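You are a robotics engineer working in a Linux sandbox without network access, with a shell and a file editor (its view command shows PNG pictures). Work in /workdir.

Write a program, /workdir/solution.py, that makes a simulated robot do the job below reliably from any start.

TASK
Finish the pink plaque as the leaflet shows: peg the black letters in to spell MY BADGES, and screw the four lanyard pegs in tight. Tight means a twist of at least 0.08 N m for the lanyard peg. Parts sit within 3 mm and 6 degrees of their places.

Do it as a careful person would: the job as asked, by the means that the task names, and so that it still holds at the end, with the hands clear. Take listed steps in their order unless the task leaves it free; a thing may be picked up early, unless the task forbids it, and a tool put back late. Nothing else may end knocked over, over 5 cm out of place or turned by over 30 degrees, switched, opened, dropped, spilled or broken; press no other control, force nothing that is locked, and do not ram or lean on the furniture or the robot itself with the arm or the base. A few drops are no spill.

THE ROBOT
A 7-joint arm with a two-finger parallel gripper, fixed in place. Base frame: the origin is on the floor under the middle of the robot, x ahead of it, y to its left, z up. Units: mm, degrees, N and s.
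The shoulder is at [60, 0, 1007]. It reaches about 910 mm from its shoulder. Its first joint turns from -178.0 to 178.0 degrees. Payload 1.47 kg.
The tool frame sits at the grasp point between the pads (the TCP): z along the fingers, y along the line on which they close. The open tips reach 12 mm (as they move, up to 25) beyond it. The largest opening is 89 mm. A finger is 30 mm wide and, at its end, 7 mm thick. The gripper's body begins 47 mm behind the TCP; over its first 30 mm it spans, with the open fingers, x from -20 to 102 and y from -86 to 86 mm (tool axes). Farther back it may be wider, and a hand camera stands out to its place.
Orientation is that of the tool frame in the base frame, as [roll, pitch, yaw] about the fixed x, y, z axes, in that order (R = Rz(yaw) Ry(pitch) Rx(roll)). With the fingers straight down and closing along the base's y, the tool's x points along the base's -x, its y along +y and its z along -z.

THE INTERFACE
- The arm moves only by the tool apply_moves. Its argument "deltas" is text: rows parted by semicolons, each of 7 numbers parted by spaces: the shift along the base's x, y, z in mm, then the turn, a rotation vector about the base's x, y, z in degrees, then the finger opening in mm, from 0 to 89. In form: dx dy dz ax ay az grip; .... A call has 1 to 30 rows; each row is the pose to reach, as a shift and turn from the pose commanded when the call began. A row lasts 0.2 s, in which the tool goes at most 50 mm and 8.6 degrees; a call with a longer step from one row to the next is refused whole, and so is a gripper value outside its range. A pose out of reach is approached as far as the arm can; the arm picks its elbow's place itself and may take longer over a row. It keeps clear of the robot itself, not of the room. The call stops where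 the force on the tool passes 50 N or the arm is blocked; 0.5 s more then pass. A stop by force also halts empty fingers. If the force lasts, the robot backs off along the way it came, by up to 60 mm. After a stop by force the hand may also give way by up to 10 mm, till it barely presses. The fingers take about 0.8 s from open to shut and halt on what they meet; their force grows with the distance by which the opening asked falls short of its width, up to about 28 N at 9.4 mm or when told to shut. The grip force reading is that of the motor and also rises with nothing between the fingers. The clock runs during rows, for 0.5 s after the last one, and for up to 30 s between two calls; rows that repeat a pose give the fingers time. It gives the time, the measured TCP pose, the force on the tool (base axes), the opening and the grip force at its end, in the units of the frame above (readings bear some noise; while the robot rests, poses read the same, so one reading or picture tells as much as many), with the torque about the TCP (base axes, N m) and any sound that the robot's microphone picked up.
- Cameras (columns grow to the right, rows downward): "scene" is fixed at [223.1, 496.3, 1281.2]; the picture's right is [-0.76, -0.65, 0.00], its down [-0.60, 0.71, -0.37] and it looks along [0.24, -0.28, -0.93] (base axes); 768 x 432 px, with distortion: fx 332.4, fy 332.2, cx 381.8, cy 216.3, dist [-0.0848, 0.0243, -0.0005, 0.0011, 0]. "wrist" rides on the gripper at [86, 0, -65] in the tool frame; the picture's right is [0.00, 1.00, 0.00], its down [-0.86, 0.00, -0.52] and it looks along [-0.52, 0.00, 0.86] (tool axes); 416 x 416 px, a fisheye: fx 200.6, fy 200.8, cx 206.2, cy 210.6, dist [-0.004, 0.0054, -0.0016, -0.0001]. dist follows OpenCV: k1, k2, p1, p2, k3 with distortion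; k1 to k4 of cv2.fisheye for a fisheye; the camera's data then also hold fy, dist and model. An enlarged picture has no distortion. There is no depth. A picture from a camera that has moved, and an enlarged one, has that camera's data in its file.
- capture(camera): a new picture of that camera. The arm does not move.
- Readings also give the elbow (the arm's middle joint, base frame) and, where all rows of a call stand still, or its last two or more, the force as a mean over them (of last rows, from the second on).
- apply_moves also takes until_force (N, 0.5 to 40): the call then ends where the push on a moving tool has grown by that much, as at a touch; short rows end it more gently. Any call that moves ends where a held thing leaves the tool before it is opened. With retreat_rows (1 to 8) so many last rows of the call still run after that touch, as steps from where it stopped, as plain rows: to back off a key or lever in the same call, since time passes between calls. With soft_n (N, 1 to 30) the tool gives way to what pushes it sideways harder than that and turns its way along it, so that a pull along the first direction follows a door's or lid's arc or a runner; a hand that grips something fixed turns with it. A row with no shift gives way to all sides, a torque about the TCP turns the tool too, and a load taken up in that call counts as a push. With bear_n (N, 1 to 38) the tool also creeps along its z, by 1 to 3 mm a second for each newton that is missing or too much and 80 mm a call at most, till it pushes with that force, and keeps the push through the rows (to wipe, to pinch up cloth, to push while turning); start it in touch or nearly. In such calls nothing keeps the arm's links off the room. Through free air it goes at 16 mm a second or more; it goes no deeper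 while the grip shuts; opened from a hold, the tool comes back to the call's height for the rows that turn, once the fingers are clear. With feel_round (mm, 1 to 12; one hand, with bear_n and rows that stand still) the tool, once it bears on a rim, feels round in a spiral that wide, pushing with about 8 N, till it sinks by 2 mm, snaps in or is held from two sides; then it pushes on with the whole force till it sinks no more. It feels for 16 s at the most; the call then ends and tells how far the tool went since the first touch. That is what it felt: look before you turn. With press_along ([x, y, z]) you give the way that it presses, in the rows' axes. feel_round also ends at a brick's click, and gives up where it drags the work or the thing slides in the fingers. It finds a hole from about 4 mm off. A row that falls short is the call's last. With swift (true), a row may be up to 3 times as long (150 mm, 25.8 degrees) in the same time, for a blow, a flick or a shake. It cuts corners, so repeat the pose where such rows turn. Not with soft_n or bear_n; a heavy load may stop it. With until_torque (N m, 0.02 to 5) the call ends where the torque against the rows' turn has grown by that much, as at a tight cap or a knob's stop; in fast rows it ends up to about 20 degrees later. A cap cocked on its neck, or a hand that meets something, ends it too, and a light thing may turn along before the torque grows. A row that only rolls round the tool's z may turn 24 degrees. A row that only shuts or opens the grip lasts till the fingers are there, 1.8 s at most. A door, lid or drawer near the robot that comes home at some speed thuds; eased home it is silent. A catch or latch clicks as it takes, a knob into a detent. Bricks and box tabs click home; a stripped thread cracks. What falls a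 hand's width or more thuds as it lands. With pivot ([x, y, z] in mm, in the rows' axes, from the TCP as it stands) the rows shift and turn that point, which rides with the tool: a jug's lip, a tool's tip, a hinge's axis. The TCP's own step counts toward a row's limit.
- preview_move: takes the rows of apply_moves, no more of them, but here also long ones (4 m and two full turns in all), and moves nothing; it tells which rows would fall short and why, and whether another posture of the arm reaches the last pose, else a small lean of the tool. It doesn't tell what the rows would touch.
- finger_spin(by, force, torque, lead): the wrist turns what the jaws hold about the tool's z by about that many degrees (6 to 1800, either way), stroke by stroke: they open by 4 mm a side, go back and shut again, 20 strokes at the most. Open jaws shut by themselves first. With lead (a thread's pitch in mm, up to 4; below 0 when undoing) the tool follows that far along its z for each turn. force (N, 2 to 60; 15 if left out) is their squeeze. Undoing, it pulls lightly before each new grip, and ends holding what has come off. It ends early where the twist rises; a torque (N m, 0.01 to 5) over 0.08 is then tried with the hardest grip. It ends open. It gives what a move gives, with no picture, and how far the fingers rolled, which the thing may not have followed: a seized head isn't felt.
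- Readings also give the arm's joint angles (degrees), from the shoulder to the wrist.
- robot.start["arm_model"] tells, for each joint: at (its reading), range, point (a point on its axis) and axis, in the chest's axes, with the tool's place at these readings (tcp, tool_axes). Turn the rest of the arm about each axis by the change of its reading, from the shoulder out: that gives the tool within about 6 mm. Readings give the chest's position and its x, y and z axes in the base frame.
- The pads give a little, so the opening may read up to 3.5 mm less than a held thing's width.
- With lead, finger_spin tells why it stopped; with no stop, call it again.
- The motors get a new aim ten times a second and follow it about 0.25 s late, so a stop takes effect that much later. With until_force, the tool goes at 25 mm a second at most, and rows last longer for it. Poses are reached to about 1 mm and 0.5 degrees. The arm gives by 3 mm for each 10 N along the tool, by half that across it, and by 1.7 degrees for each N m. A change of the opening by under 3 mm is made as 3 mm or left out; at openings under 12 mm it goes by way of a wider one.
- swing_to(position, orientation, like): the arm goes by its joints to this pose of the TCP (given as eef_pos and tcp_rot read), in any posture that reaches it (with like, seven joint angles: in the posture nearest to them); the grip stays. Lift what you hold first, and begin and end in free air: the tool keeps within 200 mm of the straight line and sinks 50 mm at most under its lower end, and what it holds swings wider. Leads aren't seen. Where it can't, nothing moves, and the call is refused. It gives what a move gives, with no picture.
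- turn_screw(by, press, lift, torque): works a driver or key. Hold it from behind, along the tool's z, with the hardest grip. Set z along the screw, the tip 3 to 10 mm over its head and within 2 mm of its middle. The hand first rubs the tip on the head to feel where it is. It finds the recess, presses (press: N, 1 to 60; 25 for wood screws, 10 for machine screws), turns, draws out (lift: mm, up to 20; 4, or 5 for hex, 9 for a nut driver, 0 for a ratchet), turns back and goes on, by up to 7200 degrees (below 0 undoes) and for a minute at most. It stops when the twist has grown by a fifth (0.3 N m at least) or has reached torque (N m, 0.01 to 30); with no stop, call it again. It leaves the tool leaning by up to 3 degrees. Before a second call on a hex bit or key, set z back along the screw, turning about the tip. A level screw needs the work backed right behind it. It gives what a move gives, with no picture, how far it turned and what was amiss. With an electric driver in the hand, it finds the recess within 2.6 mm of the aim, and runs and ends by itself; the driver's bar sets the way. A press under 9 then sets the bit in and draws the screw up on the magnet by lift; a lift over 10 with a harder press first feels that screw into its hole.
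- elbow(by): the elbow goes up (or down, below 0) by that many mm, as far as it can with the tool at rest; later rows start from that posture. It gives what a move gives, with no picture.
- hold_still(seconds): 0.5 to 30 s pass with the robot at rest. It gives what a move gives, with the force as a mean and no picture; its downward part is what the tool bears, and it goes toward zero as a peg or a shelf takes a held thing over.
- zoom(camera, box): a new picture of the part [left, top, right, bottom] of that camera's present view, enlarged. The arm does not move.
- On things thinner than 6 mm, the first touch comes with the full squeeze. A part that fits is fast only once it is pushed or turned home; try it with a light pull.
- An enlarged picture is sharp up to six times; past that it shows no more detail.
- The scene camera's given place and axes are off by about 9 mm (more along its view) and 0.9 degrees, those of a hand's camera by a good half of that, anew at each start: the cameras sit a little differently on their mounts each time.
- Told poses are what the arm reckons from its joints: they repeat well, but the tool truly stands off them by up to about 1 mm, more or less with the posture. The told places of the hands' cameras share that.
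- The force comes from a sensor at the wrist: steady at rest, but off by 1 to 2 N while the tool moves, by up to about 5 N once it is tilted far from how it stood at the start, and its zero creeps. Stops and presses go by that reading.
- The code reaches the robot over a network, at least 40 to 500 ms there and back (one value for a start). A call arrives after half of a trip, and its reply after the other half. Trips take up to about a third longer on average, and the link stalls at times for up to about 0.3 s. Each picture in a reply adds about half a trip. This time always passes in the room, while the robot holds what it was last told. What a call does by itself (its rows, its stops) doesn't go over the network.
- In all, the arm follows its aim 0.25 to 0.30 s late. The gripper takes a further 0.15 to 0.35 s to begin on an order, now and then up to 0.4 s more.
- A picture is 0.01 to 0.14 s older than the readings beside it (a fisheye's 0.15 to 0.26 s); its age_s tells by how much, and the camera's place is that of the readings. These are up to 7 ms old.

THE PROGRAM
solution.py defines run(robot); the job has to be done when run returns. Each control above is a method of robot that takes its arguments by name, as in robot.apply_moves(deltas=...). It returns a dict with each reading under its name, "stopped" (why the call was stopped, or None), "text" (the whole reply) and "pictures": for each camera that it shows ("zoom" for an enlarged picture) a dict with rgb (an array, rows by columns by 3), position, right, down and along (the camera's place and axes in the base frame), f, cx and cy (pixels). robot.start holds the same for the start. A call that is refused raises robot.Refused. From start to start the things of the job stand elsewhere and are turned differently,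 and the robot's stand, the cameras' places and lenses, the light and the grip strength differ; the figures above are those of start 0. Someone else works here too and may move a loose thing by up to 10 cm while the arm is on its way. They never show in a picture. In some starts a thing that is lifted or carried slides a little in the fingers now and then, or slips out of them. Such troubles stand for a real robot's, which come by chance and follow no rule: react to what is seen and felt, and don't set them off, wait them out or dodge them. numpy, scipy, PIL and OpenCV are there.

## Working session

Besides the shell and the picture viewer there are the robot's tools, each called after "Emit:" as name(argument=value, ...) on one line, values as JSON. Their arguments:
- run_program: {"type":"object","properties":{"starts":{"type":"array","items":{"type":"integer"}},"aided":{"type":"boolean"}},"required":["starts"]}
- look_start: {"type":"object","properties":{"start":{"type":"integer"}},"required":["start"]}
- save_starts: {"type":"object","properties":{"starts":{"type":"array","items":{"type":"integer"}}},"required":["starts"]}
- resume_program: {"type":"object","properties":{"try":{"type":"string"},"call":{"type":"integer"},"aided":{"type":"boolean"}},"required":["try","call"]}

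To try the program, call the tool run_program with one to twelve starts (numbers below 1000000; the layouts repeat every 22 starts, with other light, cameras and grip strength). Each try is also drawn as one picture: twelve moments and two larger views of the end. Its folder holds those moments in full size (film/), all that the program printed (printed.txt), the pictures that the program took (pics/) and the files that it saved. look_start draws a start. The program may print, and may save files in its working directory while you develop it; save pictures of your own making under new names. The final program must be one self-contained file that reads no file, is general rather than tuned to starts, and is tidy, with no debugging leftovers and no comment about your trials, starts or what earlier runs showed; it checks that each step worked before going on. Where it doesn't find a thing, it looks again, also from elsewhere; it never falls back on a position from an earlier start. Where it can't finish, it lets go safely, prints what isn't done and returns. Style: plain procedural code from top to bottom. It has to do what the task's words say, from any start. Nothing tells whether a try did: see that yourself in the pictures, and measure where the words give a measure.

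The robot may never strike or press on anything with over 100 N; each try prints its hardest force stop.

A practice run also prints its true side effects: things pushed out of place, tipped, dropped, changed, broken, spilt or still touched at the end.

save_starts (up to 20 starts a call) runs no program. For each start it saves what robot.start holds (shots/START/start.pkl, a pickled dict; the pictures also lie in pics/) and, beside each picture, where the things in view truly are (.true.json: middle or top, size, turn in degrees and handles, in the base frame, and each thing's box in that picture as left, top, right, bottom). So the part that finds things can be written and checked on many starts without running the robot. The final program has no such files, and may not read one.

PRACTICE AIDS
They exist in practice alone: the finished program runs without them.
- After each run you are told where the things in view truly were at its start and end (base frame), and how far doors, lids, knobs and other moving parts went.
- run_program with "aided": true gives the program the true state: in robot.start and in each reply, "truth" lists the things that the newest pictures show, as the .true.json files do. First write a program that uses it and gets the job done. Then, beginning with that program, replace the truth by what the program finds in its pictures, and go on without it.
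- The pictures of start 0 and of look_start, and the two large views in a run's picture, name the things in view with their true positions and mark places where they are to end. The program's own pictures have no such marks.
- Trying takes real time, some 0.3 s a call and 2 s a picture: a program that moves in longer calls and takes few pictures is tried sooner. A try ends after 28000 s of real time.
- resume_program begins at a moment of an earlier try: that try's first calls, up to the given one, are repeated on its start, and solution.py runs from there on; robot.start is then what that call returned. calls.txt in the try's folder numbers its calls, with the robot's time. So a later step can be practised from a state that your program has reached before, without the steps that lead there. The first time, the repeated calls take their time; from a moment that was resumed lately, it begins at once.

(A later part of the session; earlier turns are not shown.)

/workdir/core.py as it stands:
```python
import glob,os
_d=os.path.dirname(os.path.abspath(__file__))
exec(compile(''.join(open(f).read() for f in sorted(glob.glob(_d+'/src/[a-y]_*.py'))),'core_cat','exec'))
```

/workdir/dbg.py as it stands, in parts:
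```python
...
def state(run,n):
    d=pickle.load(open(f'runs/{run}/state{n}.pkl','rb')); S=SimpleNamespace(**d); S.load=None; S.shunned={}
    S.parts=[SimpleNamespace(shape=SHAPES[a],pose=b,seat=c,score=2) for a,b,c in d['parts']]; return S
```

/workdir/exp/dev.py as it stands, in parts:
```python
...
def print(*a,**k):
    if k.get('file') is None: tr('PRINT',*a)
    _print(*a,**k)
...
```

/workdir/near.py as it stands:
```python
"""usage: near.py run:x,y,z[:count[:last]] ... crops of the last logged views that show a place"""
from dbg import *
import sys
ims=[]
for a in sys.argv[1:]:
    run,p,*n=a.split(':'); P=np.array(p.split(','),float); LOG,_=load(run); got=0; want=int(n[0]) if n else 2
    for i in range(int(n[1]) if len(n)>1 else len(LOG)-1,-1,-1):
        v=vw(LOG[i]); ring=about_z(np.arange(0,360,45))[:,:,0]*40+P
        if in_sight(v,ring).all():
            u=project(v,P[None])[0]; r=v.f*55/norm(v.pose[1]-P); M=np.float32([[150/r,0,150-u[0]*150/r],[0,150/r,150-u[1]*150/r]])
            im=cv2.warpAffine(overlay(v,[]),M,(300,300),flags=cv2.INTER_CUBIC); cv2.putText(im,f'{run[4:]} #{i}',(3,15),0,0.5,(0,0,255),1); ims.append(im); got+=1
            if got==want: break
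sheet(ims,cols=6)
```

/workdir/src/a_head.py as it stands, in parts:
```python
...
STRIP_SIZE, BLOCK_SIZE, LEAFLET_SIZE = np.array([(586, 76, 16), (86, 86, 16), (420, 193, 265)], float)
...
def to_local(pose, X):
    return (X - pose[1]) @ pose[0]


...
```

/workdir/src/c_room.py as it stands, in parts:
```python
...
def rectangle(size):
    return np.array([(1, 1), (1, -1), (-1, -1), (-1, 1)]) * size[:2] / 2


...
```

Emit:
run_program(starts=[88,89,90,91,92,96,97,99,100,103,107,109], aided=true)

```text
start 88: the program ran to its end; ended at 2040 s after 1138 calls; force stops 0; side effects: none; picture: runs/023_start88/film.png
truly, at the start (base frame, mm): pink badge plaque middle [587.0, 401.0, 750.0], turned -46.0 degrees; thick letter m middle [422.0, 363.0, 758.0], turned -51.0 degrees; thick letter y middle [440.0, 261.0, 752.0], turned 162.0 degrees; thick letter b middle [308.0, 590.0, 747.0], turned -47.0 degrees; thick letter a middle [844.0, 203.0, 749.0], turned 117.0 degrees; thick letter d middle [576.0, 209.0, 758.0], turned -38.0 degrees; thick letter g middle [266.0, 437.0, 753.0], turned -135.0 degrees; thick letter e middle [364.0, 315.0, 750.0], turned -9.0 degrees; thick letter s middle [371.0, 414.0, 758.0], turned -31.0 degrees; lanyard peg middle [642.0, 50.0, 751.0], turned -96.0 degrees; lanyard peg middle [576.0, 77.0, 751.0], turned -117.0 degrees; lanyard peg middle [705.0, -13.0, 751.0], turned -111.0 degrees; lanyard peg middle [752.0, 17.0, 751.0], turned -132.0 degrees; drying strip middle [447.0, 337.0, 748.0], turned -45.0 degrees
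truly, at the end (base frame, mm): pink badge plaque middle [584.0, 400.0, 750.0], turned -46.0 degrees; thick letter m middle [475.0, 549.0, 761.0], turned -46.0 degrees; thick letter y middle [514.0, 509.0, 761.0], turned -46.0 degrees; thick letter b middle [564.0, 458.0, 761.0], turned -45.0 degrees; thick letter a middle [600.0, 421.0, 761.0], turned -46.0 degrees; thick letter d middle [637.0, 383.0, 761.0], turned -46.0 degrees; thick letter g middle [671.0, 349.0, 761.0], turned -46.0 degrees; thick letter e middle [705.0, 313.0, 761.0], turned -46.0 degrees; thick letter s middle [737.0, 281.0, 761.0], turned -46.0 degrees; lanyard peg middle [592.0, 331.0, 776.0], turned -78.0 degrees; lanyard peg middle [439.0, 489.0, 776.0], turned -10.0 degrees; lanyard peg middle [516.0, 410.0, 776.0], turned -166.0 degrees; lanyard peg middle [594.0, 263.0, 751.0], turned -126.0 degrees; drying strip middle [447.0, 337.0, 748.0], turned -45.0 degrees; plaque leaflet middle [807.0, 520.0, 873.0], turned -55.0 degrees
truly, parts that move: red gift box right inner wall turns from 90 (shut) to 0 (open) degrees: 0 at the start, 0 to 0 on the way, 0 at the end; red gift box right wall top turns from 90 (shut) to 0 (open) degrees: 0 at the start, 0 to 0 on the way, 0 at the end; red gift box right outer wall turns from 90 (shut) to 0 (open) degrees: 0 at the start, 0 to 0 on the way, 0 at the end; red gift box right front ear turns from 90 (shut) to 0 (open) degrees: -0 at the start, -0 to -0 on the way, -0 at the end; red gift box right back ear turns from 90 (shut) to 0 (open) degrees: 0 at the start, 0 to 0 on the way, 0 at the end
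Setback in seat_part: the hand met something.
Setback in seat_part: it slipped out of the fingers.
Setback in seat_part: it slipped out of the fingers.
Setback in seat_part: no grasp was found.
Setback in seat_part: no grasp was found.
Setback in seat_part: no grasp was found.
Setback in seat_part: no grasp was found.
Setback in seat_part: no grasp was found.
Setback in seat_part: no grasp was found.
Setback in seat_part: no grasp was found.
Setback in seat_part: no grasp was found.
Not done: lanyard peg

start 89: the program ran to its end; ended at 1685 s after 808 calls; force stops 0; side effects: none; picture: runs/023_start89/film.png
truly, at the start (base frame, mm): pink badge plaque middle [591.0, 352.0, 750.0], turned -46.0 degrees; thick letter m middle [395.0, 328.0, 758.0], turned -52.0 degrees; thick letter y middle [497.0, 223.0, 758.0], turned -56.0 degrees; thick letter b middle [340.0, 258.0, 747.0], turned -73.0 degrees; thick letter a middle [537.0, 39.0, 749.0], turned -159.0 degrees; thick letter d middle [546.0, 172.0, 758.0], turned -39.0 degrees; thick letter g middle [177.0, 500.0, 751.0], turned -131.0 degrees; thick letter e middle [437.0, 169.0, 750.0], turned 130.0 degrees; thick letter s middle [274.0, 361.0, 750.0], turned -119.0 degrees; lanyard peg middle [685.0, 65.0, 751.0], turned -40.0 degrees; lanyard peg middle [636.0, -43.0, 751.0], turned -54.0 degrees; lanyard peg middle [780.0, -6.0, 751.0], turned -179.0 degrees; lanyard peg middle [826.0, 77.0, 751.0], turned -67.0 degrees; drying strip middle [420.0, 302.0, 748.0], turned -46.0 degrees; little name plaque middle [252.0, 641.0, 749.0], turned 39.0 degrees
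truly, at the end (base frame, mm): pink badge plaque middle [590.0, 351.0, 750.0], turned -47.0 degrees; thick letter m middle [483.0, 502.0, 761.0], turned -46.0 degrees; thick letter y middle [521.0, 461.0, 761.0], turned -47.0 degrees; thick letter b middle [570.0, 409.0, 761.0], turned -46.0 degrees; thick letter a middle [605.0, 371.0, 761.0], turned -47.0 degrees; thick letter d middle [641.0, 333.0, 761.0], turned -47.0 degrees; thick letter g middle [675.0, 297.0, 761.0], turned -47.0 degrees; thick letter e middle [709.0, 262.0, 761.0], turned -47.0 degrees; thick letter s middle [740.0, 229.0, 761.0], turned -47.0 degrees; lanyard peg middle [672.0, 202.0, 776.0], turned -61.0 degrees; lanyard peg middle [446.0, 442.0, 776.0], turned 125.0 degrees; lanyard peg middle [597.0, 282.0, 776.0], turned -63.0 degrees; lanyard peg middle [521.0, 362.0, 776.0], turned 104.0 degrees; drying strip middle [420.0, 302.0, 748.0], turned -46.0 degrees; plaque leaflet middle [663.0, 575.0, 873.0], turned -47.0 degrees
truly, parts that move: red gift box right inner wall turns from 90 (shut) to 0 (open) degrees: 0 at the start, 0 to 0 on the way, 0 at the end; red gift box right wall top turns from 90 (shut) to 0 (open) degrees: 0 at the start, 0 to 0 on the way, 0 at the end; red gift box right front ear turns from 90 (shut) to 0 (open) degrees: -0 at the start, -0 to -0 on the way, -0 at the end
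Setback in seat_part: it slipped out of the fingers.
Setback in seat_part: it slipped out of the fingers.
Setback in seat_part: it slipped out of the fingers.
All letters are in and all pegs are tight.

start 90: the program ran to its end; ended at 2633 s after 1075 calls; force stops 0; side effects: none; picture: runs/023_start90/film.png
truly, at the start (base frame, mm): pink badge plaque middle [538.0, 353.0, 750.0], turned 138.0 degrees; thick letter m middle [351.0, 292.0, 758.0], turned -51.0 degrees; thick letter y middle [455.0, 189.0, 758.0], turned -55.0 degrees; thick letter b middle [240.0, 575.0, 747.0], turned 68.0 degrees; thick letter a middle [558.0, 86.0, 758.0], turned -58.0 degrees; thick letter d middle [505.0, 138.0, 758.0], turned -38.0 degrees; thick letter g middle [137.0, 496.0, 750.0], turned -154.0 degrees; thick letter e middle [355.0, 191.0, 750.0], turned -58.0 degrees; thick letter s middle [238.0, 302.0, 750.0], turned 13.0 degrees; lanyard peg middle [410.0, 119.0, 751.0], turned -157.0 degrees; lanyard peg middle [699.0, 51.0, 751.0], turned -107.0 degrees; lanyard peg middle [805.0, 149.0, 751.0], turned -45.0 degrees; lanyard peg middle [521.0, 28.0, 751.0], turned -84.0 degrees; drying strip middle [377.0, 267.0, 748.0], turned -45.0 degrees; drying block middle [639.0, 5.0, 748.0], turned -45.0 degrees
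truly, at the end (base frame, mm): pink badge plaque middle [535.0, 353.0, 750.0], turned 138.0 degrees; thick letter m middle [653.0, 212.0, 761.0], turned 138.0 degrees; thick letter y middle [612.0, 249.0, 761.0], turned 138.0 degrees; thick letter b middle [558.0, 297.0, 761.0], turned 138.0 degrees; thick letter a middle [521.0, 331.0, 761.0], turned 138.0 degrees; thick letter d middle [482.0, 366.0, 761.0], turned 138.0 degrees; thick letter g middle [445.0, 399.0, 761.0], turned 138.0 degrees; thick letter e middle [409.0, 432.0, 761.0], turned 138.0 degrees; thick letter s middle [376.0, 462.0, 761.0], turned 138.0 degrees; lanyard peg middle [685.0, 274.0, 776.0], turned -61.0 degrees; lanyard peg middle [603.0, 348.0, 776.0], turned 84.0 degrees; lanyard peg middle [522.0, 421.0, 776.0], turned -58.0 degrees; lanyard peg middle [440.0, 495.0, 776.0], turned 146.0 degrees; drying strip middle [377.0, 267.0, 748.0], turned -45.0 degrees; plaque leaflet middle [695.0, 539.0, 873.0], turned -55.0 degrees; drying block middle [639.0, 5.0, 748.0], turned -45.0 degrees
truly, parts that move: red gift box right inner wall turns from 90 (shut) to 0 (open) degrees: 0 at the start, 0 to 0 on the way, 0 at the end; red gift box right wall top turns from 90 (shut) to 0 (open) degrees: 0 at the start, 0 to 0 on the way, 0 at the end; red gift box right front ear turns from 90 (shut) to 0 (open) degrees: -0 at the start, -0 to -0 on the way, -0 at the end
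Setback in seat_part: it slipped out of the fingers.
Setback in seat_part: it slipped out of the fingers.
Setback in seat_part: it slipped out of the fingers.
Setback in seat_part: it would not go into its holes.
Setback in seat_part: it is not where it was.
All letters are in and all pegs are tight.

start 91: the program ran to its end; ended at 1770 s after 895 calls; force stops 0; side effects: none; picture: runs/023_start91/film.png
truly, at the start (base frame, mm): pink badge plaque middle [617.0, 358.0, 750.0], turned -44.0 degrees; thick letter m middle [353.0, 261.0, 750.0], turned -65.0 degrees; thick letter y middle [457.0, 154.0, 749.0], turned -5.0 degrees; thick letter b middle [334.0, 405.0, 758.0], turned -56.0 degrees; thick letter a middle [650.0, 99.0, 758.0], turned -57.0 degrees; thick letter d middle [815.0, 102.0, 748.0], turned -144.0 degrees; thick letter g middle [153.0, 524.0, 750.0], turned -111.0 degrees; thick letter e middle [491.0, 252.0, 758.0], turned -33.0 degrees; thick letter s middle [412.0, 606.0, 750.0], turned -84.0 degrees; lanyard peg middle [624.0, 5.0, 751.0], turned -95.0 degrees; lanyard peg middle [558.0, 53.0, 751.0], turned 43.0 degrees; lanyard peg middle [722.0, -14.0, 772.0], turned -45.0 degrees; lanyard peg middle [757.0, 21.0, 772.0], turned -45.0 degrees; drying block middle [722.0, 21.0, 748.0], turned -45.0 degrees; drying strip middle [466.0, 277.0, 748.0], turned -44.0 degrees
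truly, at the end (base frame, mm): pink badge plaque middle [617.0, 355.0, 750.0], turned -44.0 degrees; thick letter m middle [504.0, 501.0, 761.0], turned -44.0 degrees; thick letter y middle [544.0, 462.0, 761.0], turned -44.0 degrees; thick letter b middle [595.0, 413.0, 761.0], turned -44.0 degrees; thick letter a middle [632.0, 376.0, 761.0], turned -44.0 degrees; thick letter d middle [670.0, 340.0, 761.0], turned -44.0 degrees; thick letter g middle [705.0, 306.0, 761.0], turned -44.0 degrees; thick letter e middle [740.0, 272.0, 761.0], turned -44.0 degrees; thick letter s middle [773.0, 241.0, 761.0], turned -44.0 degrees; lanyard peg middle [628.0, 287.0, 776.0], turned -68.0 degrees; lanyard peg middle [707.0, 210.0, 776.0], turned -83.0 degrees; lanyard peg middle [469.0, 439.0, 776.0], turned -86.0 degrees; lanyard peg middle [549.0, 363.0, 776.0], turned -89.0 degrees; drying strip middle [466.0, 277.0, 748.0], turned -44.0 degrees; plaque leaflet middle [747.0, 520.0, 873.0], turned -46.0 degrees; drying block middle [722.0, 21.0, 748.0], turned -45.0 degrees
truly, parts that move: red gift box right inner wall turns from 90 (shut) to 0 (open) degrees: 0 at the start, 0 to 0 on the way, 0 at the end; red gift box right front ear turns from 90 (shut) to 0 (open) degrees: -0 at the start, -0 to -0 on the way, -0 at the end; red gift box right wall top turns from 90 (shut) to 0 (open) degrees: 0 at the start, 0 to 0 on the way, 0 at the end
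Setback in seat_part: it slipped out of the fingers.
Setback in seat_part: it slipped out of the fingers.
Setback in seat_part: it slipped out of the fingers.
All letters are in and all pegs are tight.

start 92: the program ran to its end; ended at 1918 s after 965 calls; force stops 0; side effects: none; picture: runs/023_start92/film.png
truly, at the start (base frame, mm): pink badge plaque middle [506.0, 277.0, 750.0], turned -42.0 degrees; thick letter m middle [351.0, 221.0, 758.0], turned -51.0 degrees; thick letter y middle [455.0, 118.0, 758.0], turned -55.0 degrees; thick letter b middle [247.0, 326.0, 758.0], turned -57.0 degrees; thick letter a middle [791.0, 66.0, 749.0], turned 64.0 degrees; thick letter d middle [505.0, 67.0, 758.0], turned -38.0 degrees; thick letter g middle [114.0, 455.0, 750.0], turned -64.0 degrees; thick letter e middle [350.0, 126.0, 750.0], turned 40.0 degrees; thick letter s middle [253.0, 232.0, 749.0], turned -89.0 degrees; lanyard peg middle [703.0, -82.0, 751.0], turned 78.0 degrees; lanyard peg middle [397.0, 65.0, 751.0], turned 63.0 degrees; lanyard peg middle [456.0, -9.0, 751.0], turned -134.0 degrees; lanyard peg middle [524.0, -57.0, 751.0], turned 76.0 degrees; drying strip middle [377.0, 196.0, 748.0], turned -45.0 degrees; plaque leaflet middle [659.0, 467.0, 873.0], turned -53.0 degrees
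truly, at the end (base frame, mm): pink badge plaque middle [507.0, 273.0, 750.0], turned -42.0 degrees; thick letter m middle [389.0, 415.0, 761.0], turned -42.0 degrees; thick letter y middle [430.0, 378.0, 761.0], turned -42.0 degrees; thick letter b middle [483.0, 329.0, 761.0], turned -42.0 degrees; thick letter a middle [521.0, 294.0, 761.0], turned -42.0 degrees; thick letter d middle [560.0, 259.0, 761.0], turned -42.0 degrees; thick letter g middle [596.0, 226.0, 761.0], turned -42.0 degrees; thick letter e middle [633.0, 193.0, 761.0], turned -42.0 degrees; thick letter s middle [665.0, 163.0, 761.0], turned -42.0 degrees; lanyard peg middle [600.0, 130.0, 776.0], turned -58.0 degrees; lanyard peg middle [438.0, 279.0, 776.0], turned 68.0 degrees; lanyard peg middle [519.0, 205.0, 776.0], turned 20.0 degrees; lanyard peg middle [356.0, 353.0, 776.0], turned 60.0 degrees; drying strip middle [377.0, 196.0, 748.0], turned -45.0 degrees; plaque leaflet middle [659.0, 467.0, 873.0], turned -53.0 degrees
truly, parts that move: red gift box right inner wall turns from 90 (shut) to 0 (open) degrees: 0 at the start, 0 to 0 on the way, 0 at the end; red gift box right wall top turns from 90 (shut) to 0 (open) degrees: 0 at the start, 0 to 0 on the way, 0 at the end; red gift box right outer wall turns from 90 (shut) to 0 (open) degrees: 0 at the start, 0 to 0 on the way, 0 at the end; red gift box right front ear turns from 90 (shut) to 0 (open) degrees: -0 at the start, -0 to -0 on the way, -0 at the end
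Setback in seat_part: it slipped out of the fingers.
Setback in seat_part: the plaque has moved.
Setback in seat_part: the grip missed.
Setback in seat_part: it slipped out of the fingers.
Setback in seat_part: it slipped out of the fingers.
All letters are in and all pegs are tight.

start 96: the program ran to its end; ended at 1650 s after 883 calls; force stops 0; side effects: none; picture: runs/023_start96/film.png
truly, at the start (base frame, mm): pink badge plaque middle [590.0, 301.0, 750.0], turned -48.0 degrees; thick letter m middle [387.0, 257.0, 758.0], turned -51.0 degrees; thick letter y middle [490.0, 154.0, 758.0], turned -55.0 degrees; thick letter b middle [129.0, 485.0, 747.0], turned 33.0 degrees; thick letter a middle [393.0, 134.0, 749.0], turned -142.0 degrees; thick letter d middle [459.0, 84.0, 748.0], turned -59.0 degrees; thick letter g middle [152.0, 397.0, 750.0], turned -107.0 degrees; thick letter e middle [346.0, 189.0, 750.0], turned -60.0 degrees; thick letter s middle [255.0, 506.0, 750.0], turned 127.0 degrees; lanyard peg middle [661.0, 31.0, 751.0], turned -24.0 degrees; lanyard peg middle [516.0, 24.0, 751.0], turned -37.0 degrees; lanyard peg middle [786.0, 29.0, 751.0], turned -20.0 degrees; lanyard peg middle [695.0, -53.0, 772.0], turned -49.0 degrees; drying strip middle [412.0, 231.0, 748.0], turned -45.0 degrees; plaque leaflet middle [744.0, 469.0, 873.0], turned -51.0 degrees
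truly, at the end (base frame, mm): pink badge plaque middle [588.0, 300.0, 750.0], turned -49.0 degrees; thick letter m middle [487.0, 454.0, 761.0], turned -48.0 degrees; thick letter y middle [524.0, 412.0, 761.0], turned -49.0 degrees; thick letter b middle [571.0, 358.0, 761.0], turned -49.0 degrees; thick letter a middle [604.0, 320.0, 761.0], turned -49.0 degrees; thick letter d middle [639.0, 281.0, 761.0], turned -48.0 degrees; thick letter g middle [672.0, 244.0, 761.0], turned -49.0 degrees; thick letter e middle [704.0, 207.0, 761.0], turned -48.0 degrees; thick letter s middle [734.0, 174.0, 761.0], turned -49.0 degrees; lanyard peg middle [665.0, 148.0, 776.0], turned -104.0 degrees; lanyard peg middle [593.0, 231.0, 776.0], turned 76.0 degrees; lanyard peg middle [520.0, 313.0, 776.0], turned -66.0 degrees; lanyard peg middle [447.0, 396.0, 776.0], turned -89.0 degrees; drying strip middle [412.0, 231.0, 748.0], turned -45.0 degrees; plaque leaflet middle [744.0, 469.0, 873.0], turned -51.0 degrees; drying block middle [660.0, -51.0, 748.0], turned -49.0 degrees
truly, parts that move: red gift box right inner wall turns from 90 (shut) to 0 (open) degrees: 0 at the start, 0 to 0 on the way, 0 at the end; red gift box right wall top turns from 90 (shut) to 0 (open) degrees: 0 at the start, 0 to 0 on the way, 0 at the end; red gift box right outer wall turns from 90 (shut) to 0 (open) degrees: 0 at the start, 0 to 0 on the way, 0 at the end; red gift box right front ear turns from 90 (shut) to 0 (open) degrees: -0 at the start, -0 to -0 on the way, -0 at the end; red gift box right back ear turns from 90 (shut) to 0 (open) degrees: 0 at the start, 0 to 0 on the way, 0 at the end
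Setback in seat_part: it slipped out of the fingers.
Setback in seat_part: it slipped out of the fingers.
Setback in seat_part: it slipped out of the fingers.
All letters are in and all pegs are tight.

start 97: the program ran to its end; ended at 2141 s after 1308 calls; force stops 0; side effects: none; picture: runs/023_start97/film.png
truly, at the start (base frame, mm): pink badge plaque middle [505.0, 274.0, 750.0], turned -46.0 degrees; thick letter m middle [351.0, 221.0, 758.0], turned -51.0 degrees; thick letter y middle [455.0, 118.0, 758.0], turned -55.0 degrees; thick letter b middle [127.0, 442.0, 747.0], turned -86.0 degrees; thick letter a middle [558.0, 15.0, 758.0], turned -58.0 degrees; thick letter d middle [505.0, 68.0, 758.0], turned -38.0 degrees; thick letter g middle [315.0, 571.0, 750.0], turned 101.0 degrees; thick letter e middle [393.0, 75.0, 750.0], turned 23.0 degrees; thick letter s middle [306.0, 170.0, 750.0], turned 52.0 degrees; lanyard peg middle [786.0, 78.0, 751.0], turned -97.0 degrees; lanyard peg middle [633.0, -132.0, 751.0], turned -51.0 degrees; lanyard peg middle [542.0, -98.0, 751.0], turned -168.0 degrees; lanyard peg middle [467.0, -11.0, 751.0], turned -68.0 degrees; drying block middle [648.0, -56.0, 748.0], turned -43.0 degrees; drying strip middle [377.0, 196.0, 748.0], turned -45.0 degrees
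truly, at the end (base frame, mm): pink badge plaque middle [505.0, 272.0, 750.0], turned -46.0 degrees; thick letter m middle [397.0, 422.0, 761.0], turned -46.0 degrees; thick letter y middle [436.0, 381.0, 761.0], turned -46.0 degrees; thick letter b middle [484.0, 330.0, 761.0], turned -46.0 degrees; thick letter a middle [520.0, 293.0, 761.0], turned -46.0 degrees; thick letter d middle [557.0, 255.0, 761.0], turned -46.0 degrees; thick letter g middle [591.0, 219.0, 761.0], turned -46.0 degrees; thick letter e middle [625.0, 184.0, 761.0], turned -46.0 degrees; thick letter s middle [656.0, 152.0, 761.0], turned -46.0 degrees; lanyard peg middle [436.0, 282.0, 776.0], turned 95.0 degrees; lanyard peg middle [512.0, 203.0, 776.0], turned -43.0 degrees; lanyard peg middle [360.0, 362.0, 776.0], turned -6.0 degrees; lanyard peg middle [485.0, 164.0, 751.0], turned -16.0 degrees; drying strip middle [377.0, 196.0, 748.0], turned -45.0 degrees; plaque leaflet middle [642.0, 491.0, 873.0], turned -29.0 degrees
truly, parts that move: red gift box right inner wall turns from 90 (shut) to 0 (open) degrees: 0 at the start, 0 to 0 on the way, 0 at the end; red gift box right wall top turns from 90 (shut) to 0 (open) degrees: 0 at the start, 0 to 0 on the way, 0 at the end; red gift box right outer wall turns from 90 (shut) to 0 (open) degrees: 0 at the start, 0 to 0 on the way, 0 at the end; red gift box right front ear turns from 90 (shut) to 0 (open) degrees: -0 at the start, -0 to -0 on the way, -0 at the end; red gift box right back ear turns from 90 (shut) to 0 (open) degrees: 0 at the start, 0 to 0 on the way, 0 at the end
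Setback in seat_part: it slipped out of the fingers.
Setback in seat_part: it slipped out of the fingers.
Setback in seat_part: no grasp was found.
Setback in seat_part: no grasp was found.
Setback in seat_part: no grasp was found.
Setback in seat_part: no grasp was found.
Setback in seat_part: no grasp was found.
Setback in seat_part: it is not where it was.
Setback in seat_part: it slipped out of the fingers.
Setback in seat_part: it slipped out of the fingers.
Setback in seat_part: no grasp was found.
Setback in seat_part: no grasp was found.
Setback in seat_part: no grasp was found.
Setback in seat_part: no grasp was found.
Setback in seat_part: no grasp was found.
Setback in seat_part: no grasp was found.
Setback in seat_part: no grasp was found.
Setback in seat_part: no grasp was found.
Not done: lanyard peg

start 99: the program ran to its end; ended at 2125 s after 1070 calls; force stops 0; side effects: none; picture: runs/023_start99/film.png
truly, at the start (base frame, mm): pink badge plaque middle [522.0, 518.0, 750.0], turned -44.0 degrees; thick letter m middle [387.0, 398.0, 758.0], turned -51.0 degrees; thick letter y middle [490.0, 295.0, 758.0], turned -55.0 degrees; thick letter b middle [205.0, 647.0, 747.0], turned 129.0 degrees; thick letter a middle [593.0, 192.0, 758.0], turned -58.0 degrees; thick letter d middle [540.0, 244.0, 758.0], turned -38.0 degrees; thick letter g middle [395.0, 277.0, 750.0], turned 27.0 degrees; thick letter e middle [314.0, 363.0, 750.0], turned 27.0 degrees; thick letter s middle [266.0, 604.0, 750.0], turned 45.0 degrees; lanyard peg middle [481.0, 185.0, 751.0], turned -127.0 degrees; lanyard peg middle [438.0, 228.0, 751.0], turned -152.0 degrees; lanyard peg middle [757.0, 141.0, 751.0], turned -112.0 degrees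; lanyard peg middle [611.0, 133.0, 751.0], turned 21.0 degrees; drying block middle [674.0, 111.0, 748.0], turned -45.0 degrees
truly, at the end (base frame, mm): pink badge plaque middle [519.0, 516.0, 750.0], turned -44.0 degrees; thick letter m middle [405.0, 661.0, 761.0], turned -43.0 degrees; thick letter y middle [445.0, 623.0, 761.0], turned -44.0 degrees; thick letter b middle [497.0, 574.0, 761.0], turned -44.0 degrees; thick letter a middle [534.0, 538.0, 761.0], turned -44.0 degrees; thick letter d middle [572.0, 502.0, 761.0], turned -44.0 degrees; thick letter g middle [608.0, 468.0, 761.0], turned -44.0 degrees; thick letter e middle [643.0, 434.0, 761.0], turned -44.0 degrees; thick letter s middle [675.0, 403.0, 761.0], turned -44.0 degrees; lanyard peg middle [450.0, 524.0, 776.0], turned -57.0 degrees; lanyard peg middle [370.0, 600.0, 776.0], turned -18.0 degrees; lanyard peg middle [530.0, 448.0, 776.0], turned -25.0 degrees; lanyard peg middle [609.0, 372.0, 776.0], turned -71.0 degrees; drying strip middle [412.0, 373.0, 748.0], turned -45.0 degrees; little name plaque middle [217.0, 747.0, 749.0], turned 39.0 degrees; plaque leaflet middle [768.0, 568.0, 873.0], turned -41.0 degrees
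truly, parts that move: red gift box right inner wall turns from 90 (shut) to 0 (open) degrees: 0 at the start, 0 to 0 on the way, 0 at the end; red gift box right wall top turns from 90 (shut) to 0 (open) degrees: 0 at the start, 0 to 0 on the way, 0 at the end; red gift box right front ear turns from 90 (shut) to 0 (open) degrees: -0 at the start, -0 to -0 on the way, -0 at the end; red gift box right back ear turns from 90 (shut) to 0 (open) degrees: 0 at the start, 0 to 0 on the way, 0 at the end
Setback in seat_part: it slipped out of the fingers.
Setback in seat_part: the grip missed.
Setback in seat_part: it slipped out of the fingers.
Setback in seat_part: it slipped out of the fingers.
All letters are in and all pegs are tight.

start 100: the program ran to its end; ended at 1921 s after 959 calls; force stops 0; side effects: none; picture: runs/023_start100/film.png
truly, at the start (base frame, mm): pink badge plaque middle [535.0, 359.0, 750.0], turned -46.0 degrees; thick letter m middle [316.0, 327.0, 758.0], turned -51.0 degrees; thick letter y middle [412.0, 283.0, 758.0], turned -159.0 degrees; thick letter b middle [96.0, 546.0, 747.0], turned 53.0 degrees; thick letter a middle [372.0, 147.0, 748.0], turned -129.0 degrees; thick letter d middle [470.0, 174.0, 758.0], turned -38.0 degrees; thick letter g middle [132.0, 422.0, 750.0], turned -119.0 degrees; thick letter e middle [324.0, 235.0, 754.0], turned -56.0 degrees; thick letter s middle [180.0, 352.0, 750.0], turned 115.0 degrees; lanyard peg middle [725.0, 76.0, 751.0], turned -65.0 degrees; lanyard peg middle [566.0, -48.0, 751.0], turned -71.0 degrees; lanyard peg middle [424.0, 108.0, 751.0], turned -152.0 degrees; lanyard peg middle [652.0, 7.0, 751.0], turned -96.0 degrees; drying strip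 middle [342.0, 302.0, 748.0], turned -45.0 degrees; plaque leaflet middle [620.0, 576.0, 873.0], turned -47.0 degrees
truly, at the end (base frame, mm): pink badge plaque middle [533.0, 356.0, 750.0], turned -46.0 degrees; thick letter m middle [424.0, 506.0, 761.0], turned -46.0 degrees; thick letter y middle [464.0, 466.0, 761.0], turned -46.0 degrees; thick letter b middle [514.0, 414.0, 761.0], turned -46.0 degrees; thick letter a middle [549.0, 377.0, 761.0], turned -46.0 degrees; thick letter d middle [585.0, 340.0, 761.0], turned -46.0 degrees; thick letter g middle [620.0, 304.0, 761.0], turned -46.0 degrees; thick letter e middle [654.0, 269.0, 761.0], turned -46.0 degrees; thick letter s middle [685.0, 237.0, 761.0], turned -46.0 degrees; lanyard peg middle [541.0, 288.0, 776.0], turned -99.0 degrees; lanyard peg middle [465.0, 367.0, 776.0], turned -125.0 degrees; lanyard peg middle [388.0, 446.0, 776.0], turned -178.0 degrees; lanyard peg middle [618.0, 208.0, 776.0], turned 53.0 degrees; drying strip middle [341.0, 302.0, 748.0], turned -45.0 degrees; plaque leaflet middle [620.0, 576.0, 873.0], turned -47.0 degrees; drying block middle [603.0, 40.0, 748.0], turned -45.0 degrees
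truly, parts that move: red gift box right inner wall turns from 90 (shut) to 0 (open) degrees: 0 at the start, 0 to 0 on the way, 0 at the end; red gift box right wall top turns from 90 (shut) to 0 (open) degrees: 0 at the start, 0 to 0 on the way, 0 at the end; red gift box right front ear turns from 90 (shut) to 0 (open) degrees: -0 at the start, -0 to -0 on the way, -0 at the end
Setback in seat_part: the plaque has moved.
Setback in put_back: it slipped out of the fingers.
Setback in seat_part: it slipped out of the fingers.
Setback in seat_part: it slipped out of the fingers.
Setback in seat_part: it slipped out of the fingers.
All letters are in and all pegs are tight.

start 103: the program ran to its end; ended at 1741 s after 827 calls; force stops 0; side effects: none; picture: runs/023_start103/film.png
truly, at the start (base frame, mm): pink badge plaque middle [555.0, 459.0, 750.0], turned -50.0 degrees; thick letter m middle [294.0, 390.0, 750.0], turned 116.0 degrees; thick letter y middle [467.0, 192.0, 748.0], turned -160.0 degrees; thick letter b middle [374.0, 318.0, 747.0], turned 40.0 degrees; thick letter a middle [593.0, 192.0, 758.0], turned -58.0 degrees; thick letter d middle [769.0, 161.0, 748.0], turned -103.0 degrees; thick letter g middle [269.0, 689.0, 750.0], turned 72.0 degrees; thick letter e middle [437.0, 347.0, 758.0], turned -34.0 degrees; thick letter s middle [136.0, 578.0, 750.0], turned 110.0 degrees; lanyard peg middle [568.0, 76.0, 751.0], turned -129.0 degrees; lanyard peg middle [732.0, 78.0, 751.0], turned 78.0 degrees; lanyard peg middle [419.0, 243.0, 751.0], turned -122.0 degrees; lanyard peg middle [650.0, 46.0, 751.0], turned 176.0 degrees; drying strip middle [412.0, 373.0, 748.0], turned -45.0 degrees
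truly, at the end (base frame, mm): pink badge plaque middle [553.0, 457.0, 750.0], turned -50.0 degrees; thick letter m middle [455.0, 614.0, 761.0], turned -50.0 degrees; thick letter y middle [491.0, 571.0, 761.0], turned -50.0 degrees; thick letter b middle [537.0, 517.0, 761.0], turned -50.0 degrees; thick letter a middle [570.0, 477.0, 761.0], turned -50.0 degrees; thick letter d middle [604.0, 437.0, 761.0], turned -50.0 degrees; thick letter g middle [635.0, 400.0, 761.0], turned -50.0 degrees; thick letter e middle [667.0, 362.0, 761.0], turned -50.0 degrees; thick letter s middle [696.0, 328.0, 761.0], turned -50.0 degrees; lanyard peg middle [415.0, 557.0, 776.0], turned -163.0 degrees; lanyard peg middle [627.0, 304.0, 776.0], turned -74.0 degrees; lanyard peg middle [485.0, 472.0, 776.0], turned 163.0 degrees; lanyard peg middle [556.0, 388.0, 776.0], turned -40.0 degrees; drying strip middle [412.0, 373.0, 748.0], turned -45.0 degrees; plaque leaflet middle [806.0, 533.0, 873.0], turned -40.0 degrees
truly, parts that move: red gift box right inner wall turns from 90 (shut) to 0 (open) degrees: 0 at the start, 0 to 0 on the way, 0 at the end; red gift box right wall top turns from 90 (shut) to 0 (open) degrees: 0 at the start, 0 to 0 on the way, 0 at the end; red gift box right front ear turns from 90 (shut) to 0 (open) degrees: -0 at the start, -0 to -0 on the way, -0 at the end; red gift box right back ear turns from 90 (shut) to 0 (open) degrees: 0 at the start, 0 to 0 on the way, 0 at the end
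Setback in seat_part: it slipped out of the fingers.
Setback in seat_part: it slipped out of the fingers.
Setback in seat_part: it slipped out of the fingers.
All letters are in and all pegs are tight.

start 107: the program ran to its end; ended at 1642 s after 814 calls; force stops 0; side effects: none; picture: runs/023_start107/film.png
truly, at the start (base frame, mm): pink badge plaque middle [397.0, 449.0, 750.0], turned -46.0 degrees; thick letter m middle [198.0, 350.0, 750.0], turned 147.0 degrees; thick letter y middle [301.0, 235.0, 749.0], turned 127.0 degrees; thick letter b middle [118.0, 528.0, 758.0], turned -56.0 degrees; thick letter a middle [432.0, 220.0, 758.0], turned -57.0 degrees; thick letter d middle [378.0, 273.0, 758.0], turned -37.0 degrees; thick letter g middle [22.0, 601.0, 753.0], turned -124.0 degrees; thick letter e middle [251.0, 295.0, 750.0], turned -120.0 degrees; thick letter s middle [87.0, 457.0, 750.0], turned 129.0 degrees; lanyard peg middle [734.0, 280.0, 751.0], turned 56.0 degrees; lanyard peg middle [438.0, 79.0, 751.0], turned -167.0 degrees; lanyard peg middle [553.0, 18.0, 750.0], turned -48.0 degrees; lanyard peg middle [377.0, 167.0, 751.0], turned -116.0 degrees; drying strip middle [249.0, 400.0, 748.0], turned -44.0 degrees; little name plaque middle [75.0, 747.0, 749.0], turned 39.0 degrees
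truly, at the end (base frame, mm): pink badge plaque middle [395.0, 446.0, 750.0], turned -46.0 degrees; thick letter m middle [287.0, 596.0, 761.0], turned -46.0 degrees; thick letter y middle [326.0, 556.0, 761.0], turned -46.0 degrees; thick letter b middle [376.0, 505.0, 761.0], turned -46.0 degrees; thick letter a middle [411.0, 467.0, 761.0], turned -46.0 degrees; thick letter d middle [448.0, 429.0, 761.0], turned -46.0 degrees; thick letter g middle [482.0, 394.0, 761.0], turned -46.0 degrees; thick letter e middle [516.0, 358.0, 761.0], turned -46.0 degrees; thick letter s middle [546.0, 326.0, 761.0], turned -46.0 degrees; lanyard peg middle [480.0, 298.0, 776.0], turned 84.0 degrees; lanyard peg middle [251.0, 536.0, 776.0], turned -177.0 degrees; lanyard peg middle [403.0, 378.0, 776.0], turned -49.0 degrees; lanyard peg middle [327.0, 457.0, 776.0], turned 152.0 degrees; drying strip middle [249.0, 400.0, 748.0], turned -44.0 degrees; plaque leaflet middle [525.0, 667.0, 873.0], turned -39.0 degrees
truly, parts that move: red gift box right inner wall turns from 90 (shut) to 0 (open) degrees: 0 at the start, 0 to 0 on the way, 0 at the end; red gift box right wall top turns from 90 (shut) to 0 (open) degrees: 0 at the start, 0 to 0 on the way, 0 at the end; red gift box right front ear turns from 90 (shut) to 0 (open) degrees: -0 at the start, -0 to -0 on the way, -0 at the end
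Setback in seat_part: it slipped out of the fingers.
Setback in seat_part: it slipped out of the fingers.
Setback in seat_part: it slipped out of the fingers.
All letters are in and all pegs are tight.

start 109: the program ran to its end; ended at 2414 s after 1188 calls; force stops 0; side effects: none; picture: runs/023_start109/film.png
truly, at the start (base frame, mm): pink badge plaque middle [506.0, 465.0, 750.0], turned -44.0 degrees; thick letter m middle [445.0, 173.0, 750.0], turned -117.0 degrees; thick letter y middle [461.0, 308.0, 758.0], turned -55.0 degrees; thick letter b middle [115.0, 520.0, 747.0], turned -109.0 degrees; thick letter a middle [728.0, 239.0, 749.0], turned -153.0 degrees; thick letter d middle [511.0, 257.0, 758.0], turned -38.0 degrees; thick letter g middle [164.0, 459.0, 750.0], turned 65.0 degrees; thick letter e middle [522.0, 106.0, 750.0], turned 69.0 degrees; thick letter s middle [272.0, 371.0, 750.0], turned -98.0 degrees; lanyard peg middle [731.0, 112.0, 751.0], turned 63.0 degrees; lanyard peg middle [628.0, 148.0, 751.0], turned 103.0 degrees; lanyard peg middle [707.0, 49.0, 751.0], turned -27.0 degrees; lanyard peg middle [549.0, 19.0, 749.0], turned -109.0 degrees; drying strip middle [384.0, 386.0, 748.0], turned -45.0 degrees
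truly, at the end (base frame, mm): pink badge plaque middle [505.0, 465.0, 750.0], turned -44.0 degrees; thick letter m middle [392.0, 611.0, 761.0], turned -44.0 degrees; thick letter y middle [432.0, 572.0, 761.0], turned -44.0 degrees; thick letter b middle [483.0, 522.0, 761.0], turned -44.0 degrees; thick letter a middle [520.0, 486.0, 761.0], turned -44.0 degrees; thick letter d middle [558.0, 450.0, 761.0], turned -44.0 degrees; thick letter g middle [594.0, 416.0, 761.0], turned -44.0 degrees; thick letter e middle [629.0, 382.0, 761.0], turned -44.0 degrees; thick letter s middle [661.0, 350.0, 761.0], turned -44.0 degrees; lanyard peg middle [518.0, 332.0, 751.0], turned -170.0 degrees; lanyard peg middle [437.0, 473.0, 776.0], turned -68.0 degrees; lanyard peg middle [516.0, 396.0, 776.0], turned -50.0 degrees; lanyard peg middle [357.0, 549.0, 776.0], turned -19.0 degrees; drying strip middle [384.0, 386.0, 748.0], turned -46.0 degrees; plaque leaflet middle [677.0, 609.0, 873.0], turned -50.0 degrees
truly, parts that move: red gift box right inner wall turns from 90 (shut) to 0 (open) degrees: 0 at the start, 0 to 0 on the way, 0 at the end; red gift box right wall top turns from 90 (shut) to 0 (open) degrees: 0 at the start, 0 to 0 on the way, 0 at the end; red gift box right front ear turns from 90 (shut) to 0 (open) degrees: -0 at the start, -0 to -0 on the way, -0 at the end; red gift box right back ear turns from 90 (shut) to 0 (open) degrees: 0 at the start, 0 to 0 on the way, 0 at the end
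Setback in seat_part: it slipped out of the fingers.
Setback in seat_part: it slipped out of the fingers.
Setback in seat_part: it slipped out of the fingers.
Setback in seat_part: no grasp was found.
Setback in seat_part: no grasp was found.
Setback in seat_part: no grasp was found.
Setback in seat_part: no grasp was found.
Setback in seat_part: no grasp was found.
Setback in seat_part: no grasp was found.
Setback in seat_part: no grasp was found.
Setback in seat_part: no grasp was found.
Setback in seat_part: no grasp was found.
Not done: lanyard peg
```

```bash
cd /workdir && export OMP_NUM_THREADS=1 OPENBLAS_NUM_THREADS=1 && cat runs/023_*/stops.txt | cut -c1-200; for r in 88 97 109; do grep "PUSH \[" runs/023_start$r/trace.txt | tail -1; done; python3 near.py 023_start88:594,263,751:2 023_start97:485,164,751:2 023_start109:518,332,751:2; python3 - <<'E'
from dbg import *
import glob
for run in open('layouts.txt').read().split():
    S=state(run,1); P=S.racks['strip'][0]; c=to_local(S.bench,P[1]+rectangle(STRIP_SIZE)@P[0][:,:2].T); c=c[np.argsort(-c[:,1])[:2]]; c=c[np.argsort(c[:,0])]
    print(np.round(-77-np.interp([-238,238],c[:,0],c[:,1])).astype(int),end=' ')
E
```

```text
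[1891s #222 c820] PUSH [589.3, 268.8, 751.6] None
[1991s #265 c942] PUSH [489.5, 156.9, 752.7] None
[2244s #231 c862] PUSH [512.0, 337.1, 752.0] None
[32 26] [44 40] [47 73] [47 49] [23 45] [65 64] [55 23] [59 54] [74 47] [36 25] [77 77] [61 70] [65 59] [32 66] [65 74] [67 26] [43 56] [20 49] [45 25] [30 18] [72 74] [22 33] 
```

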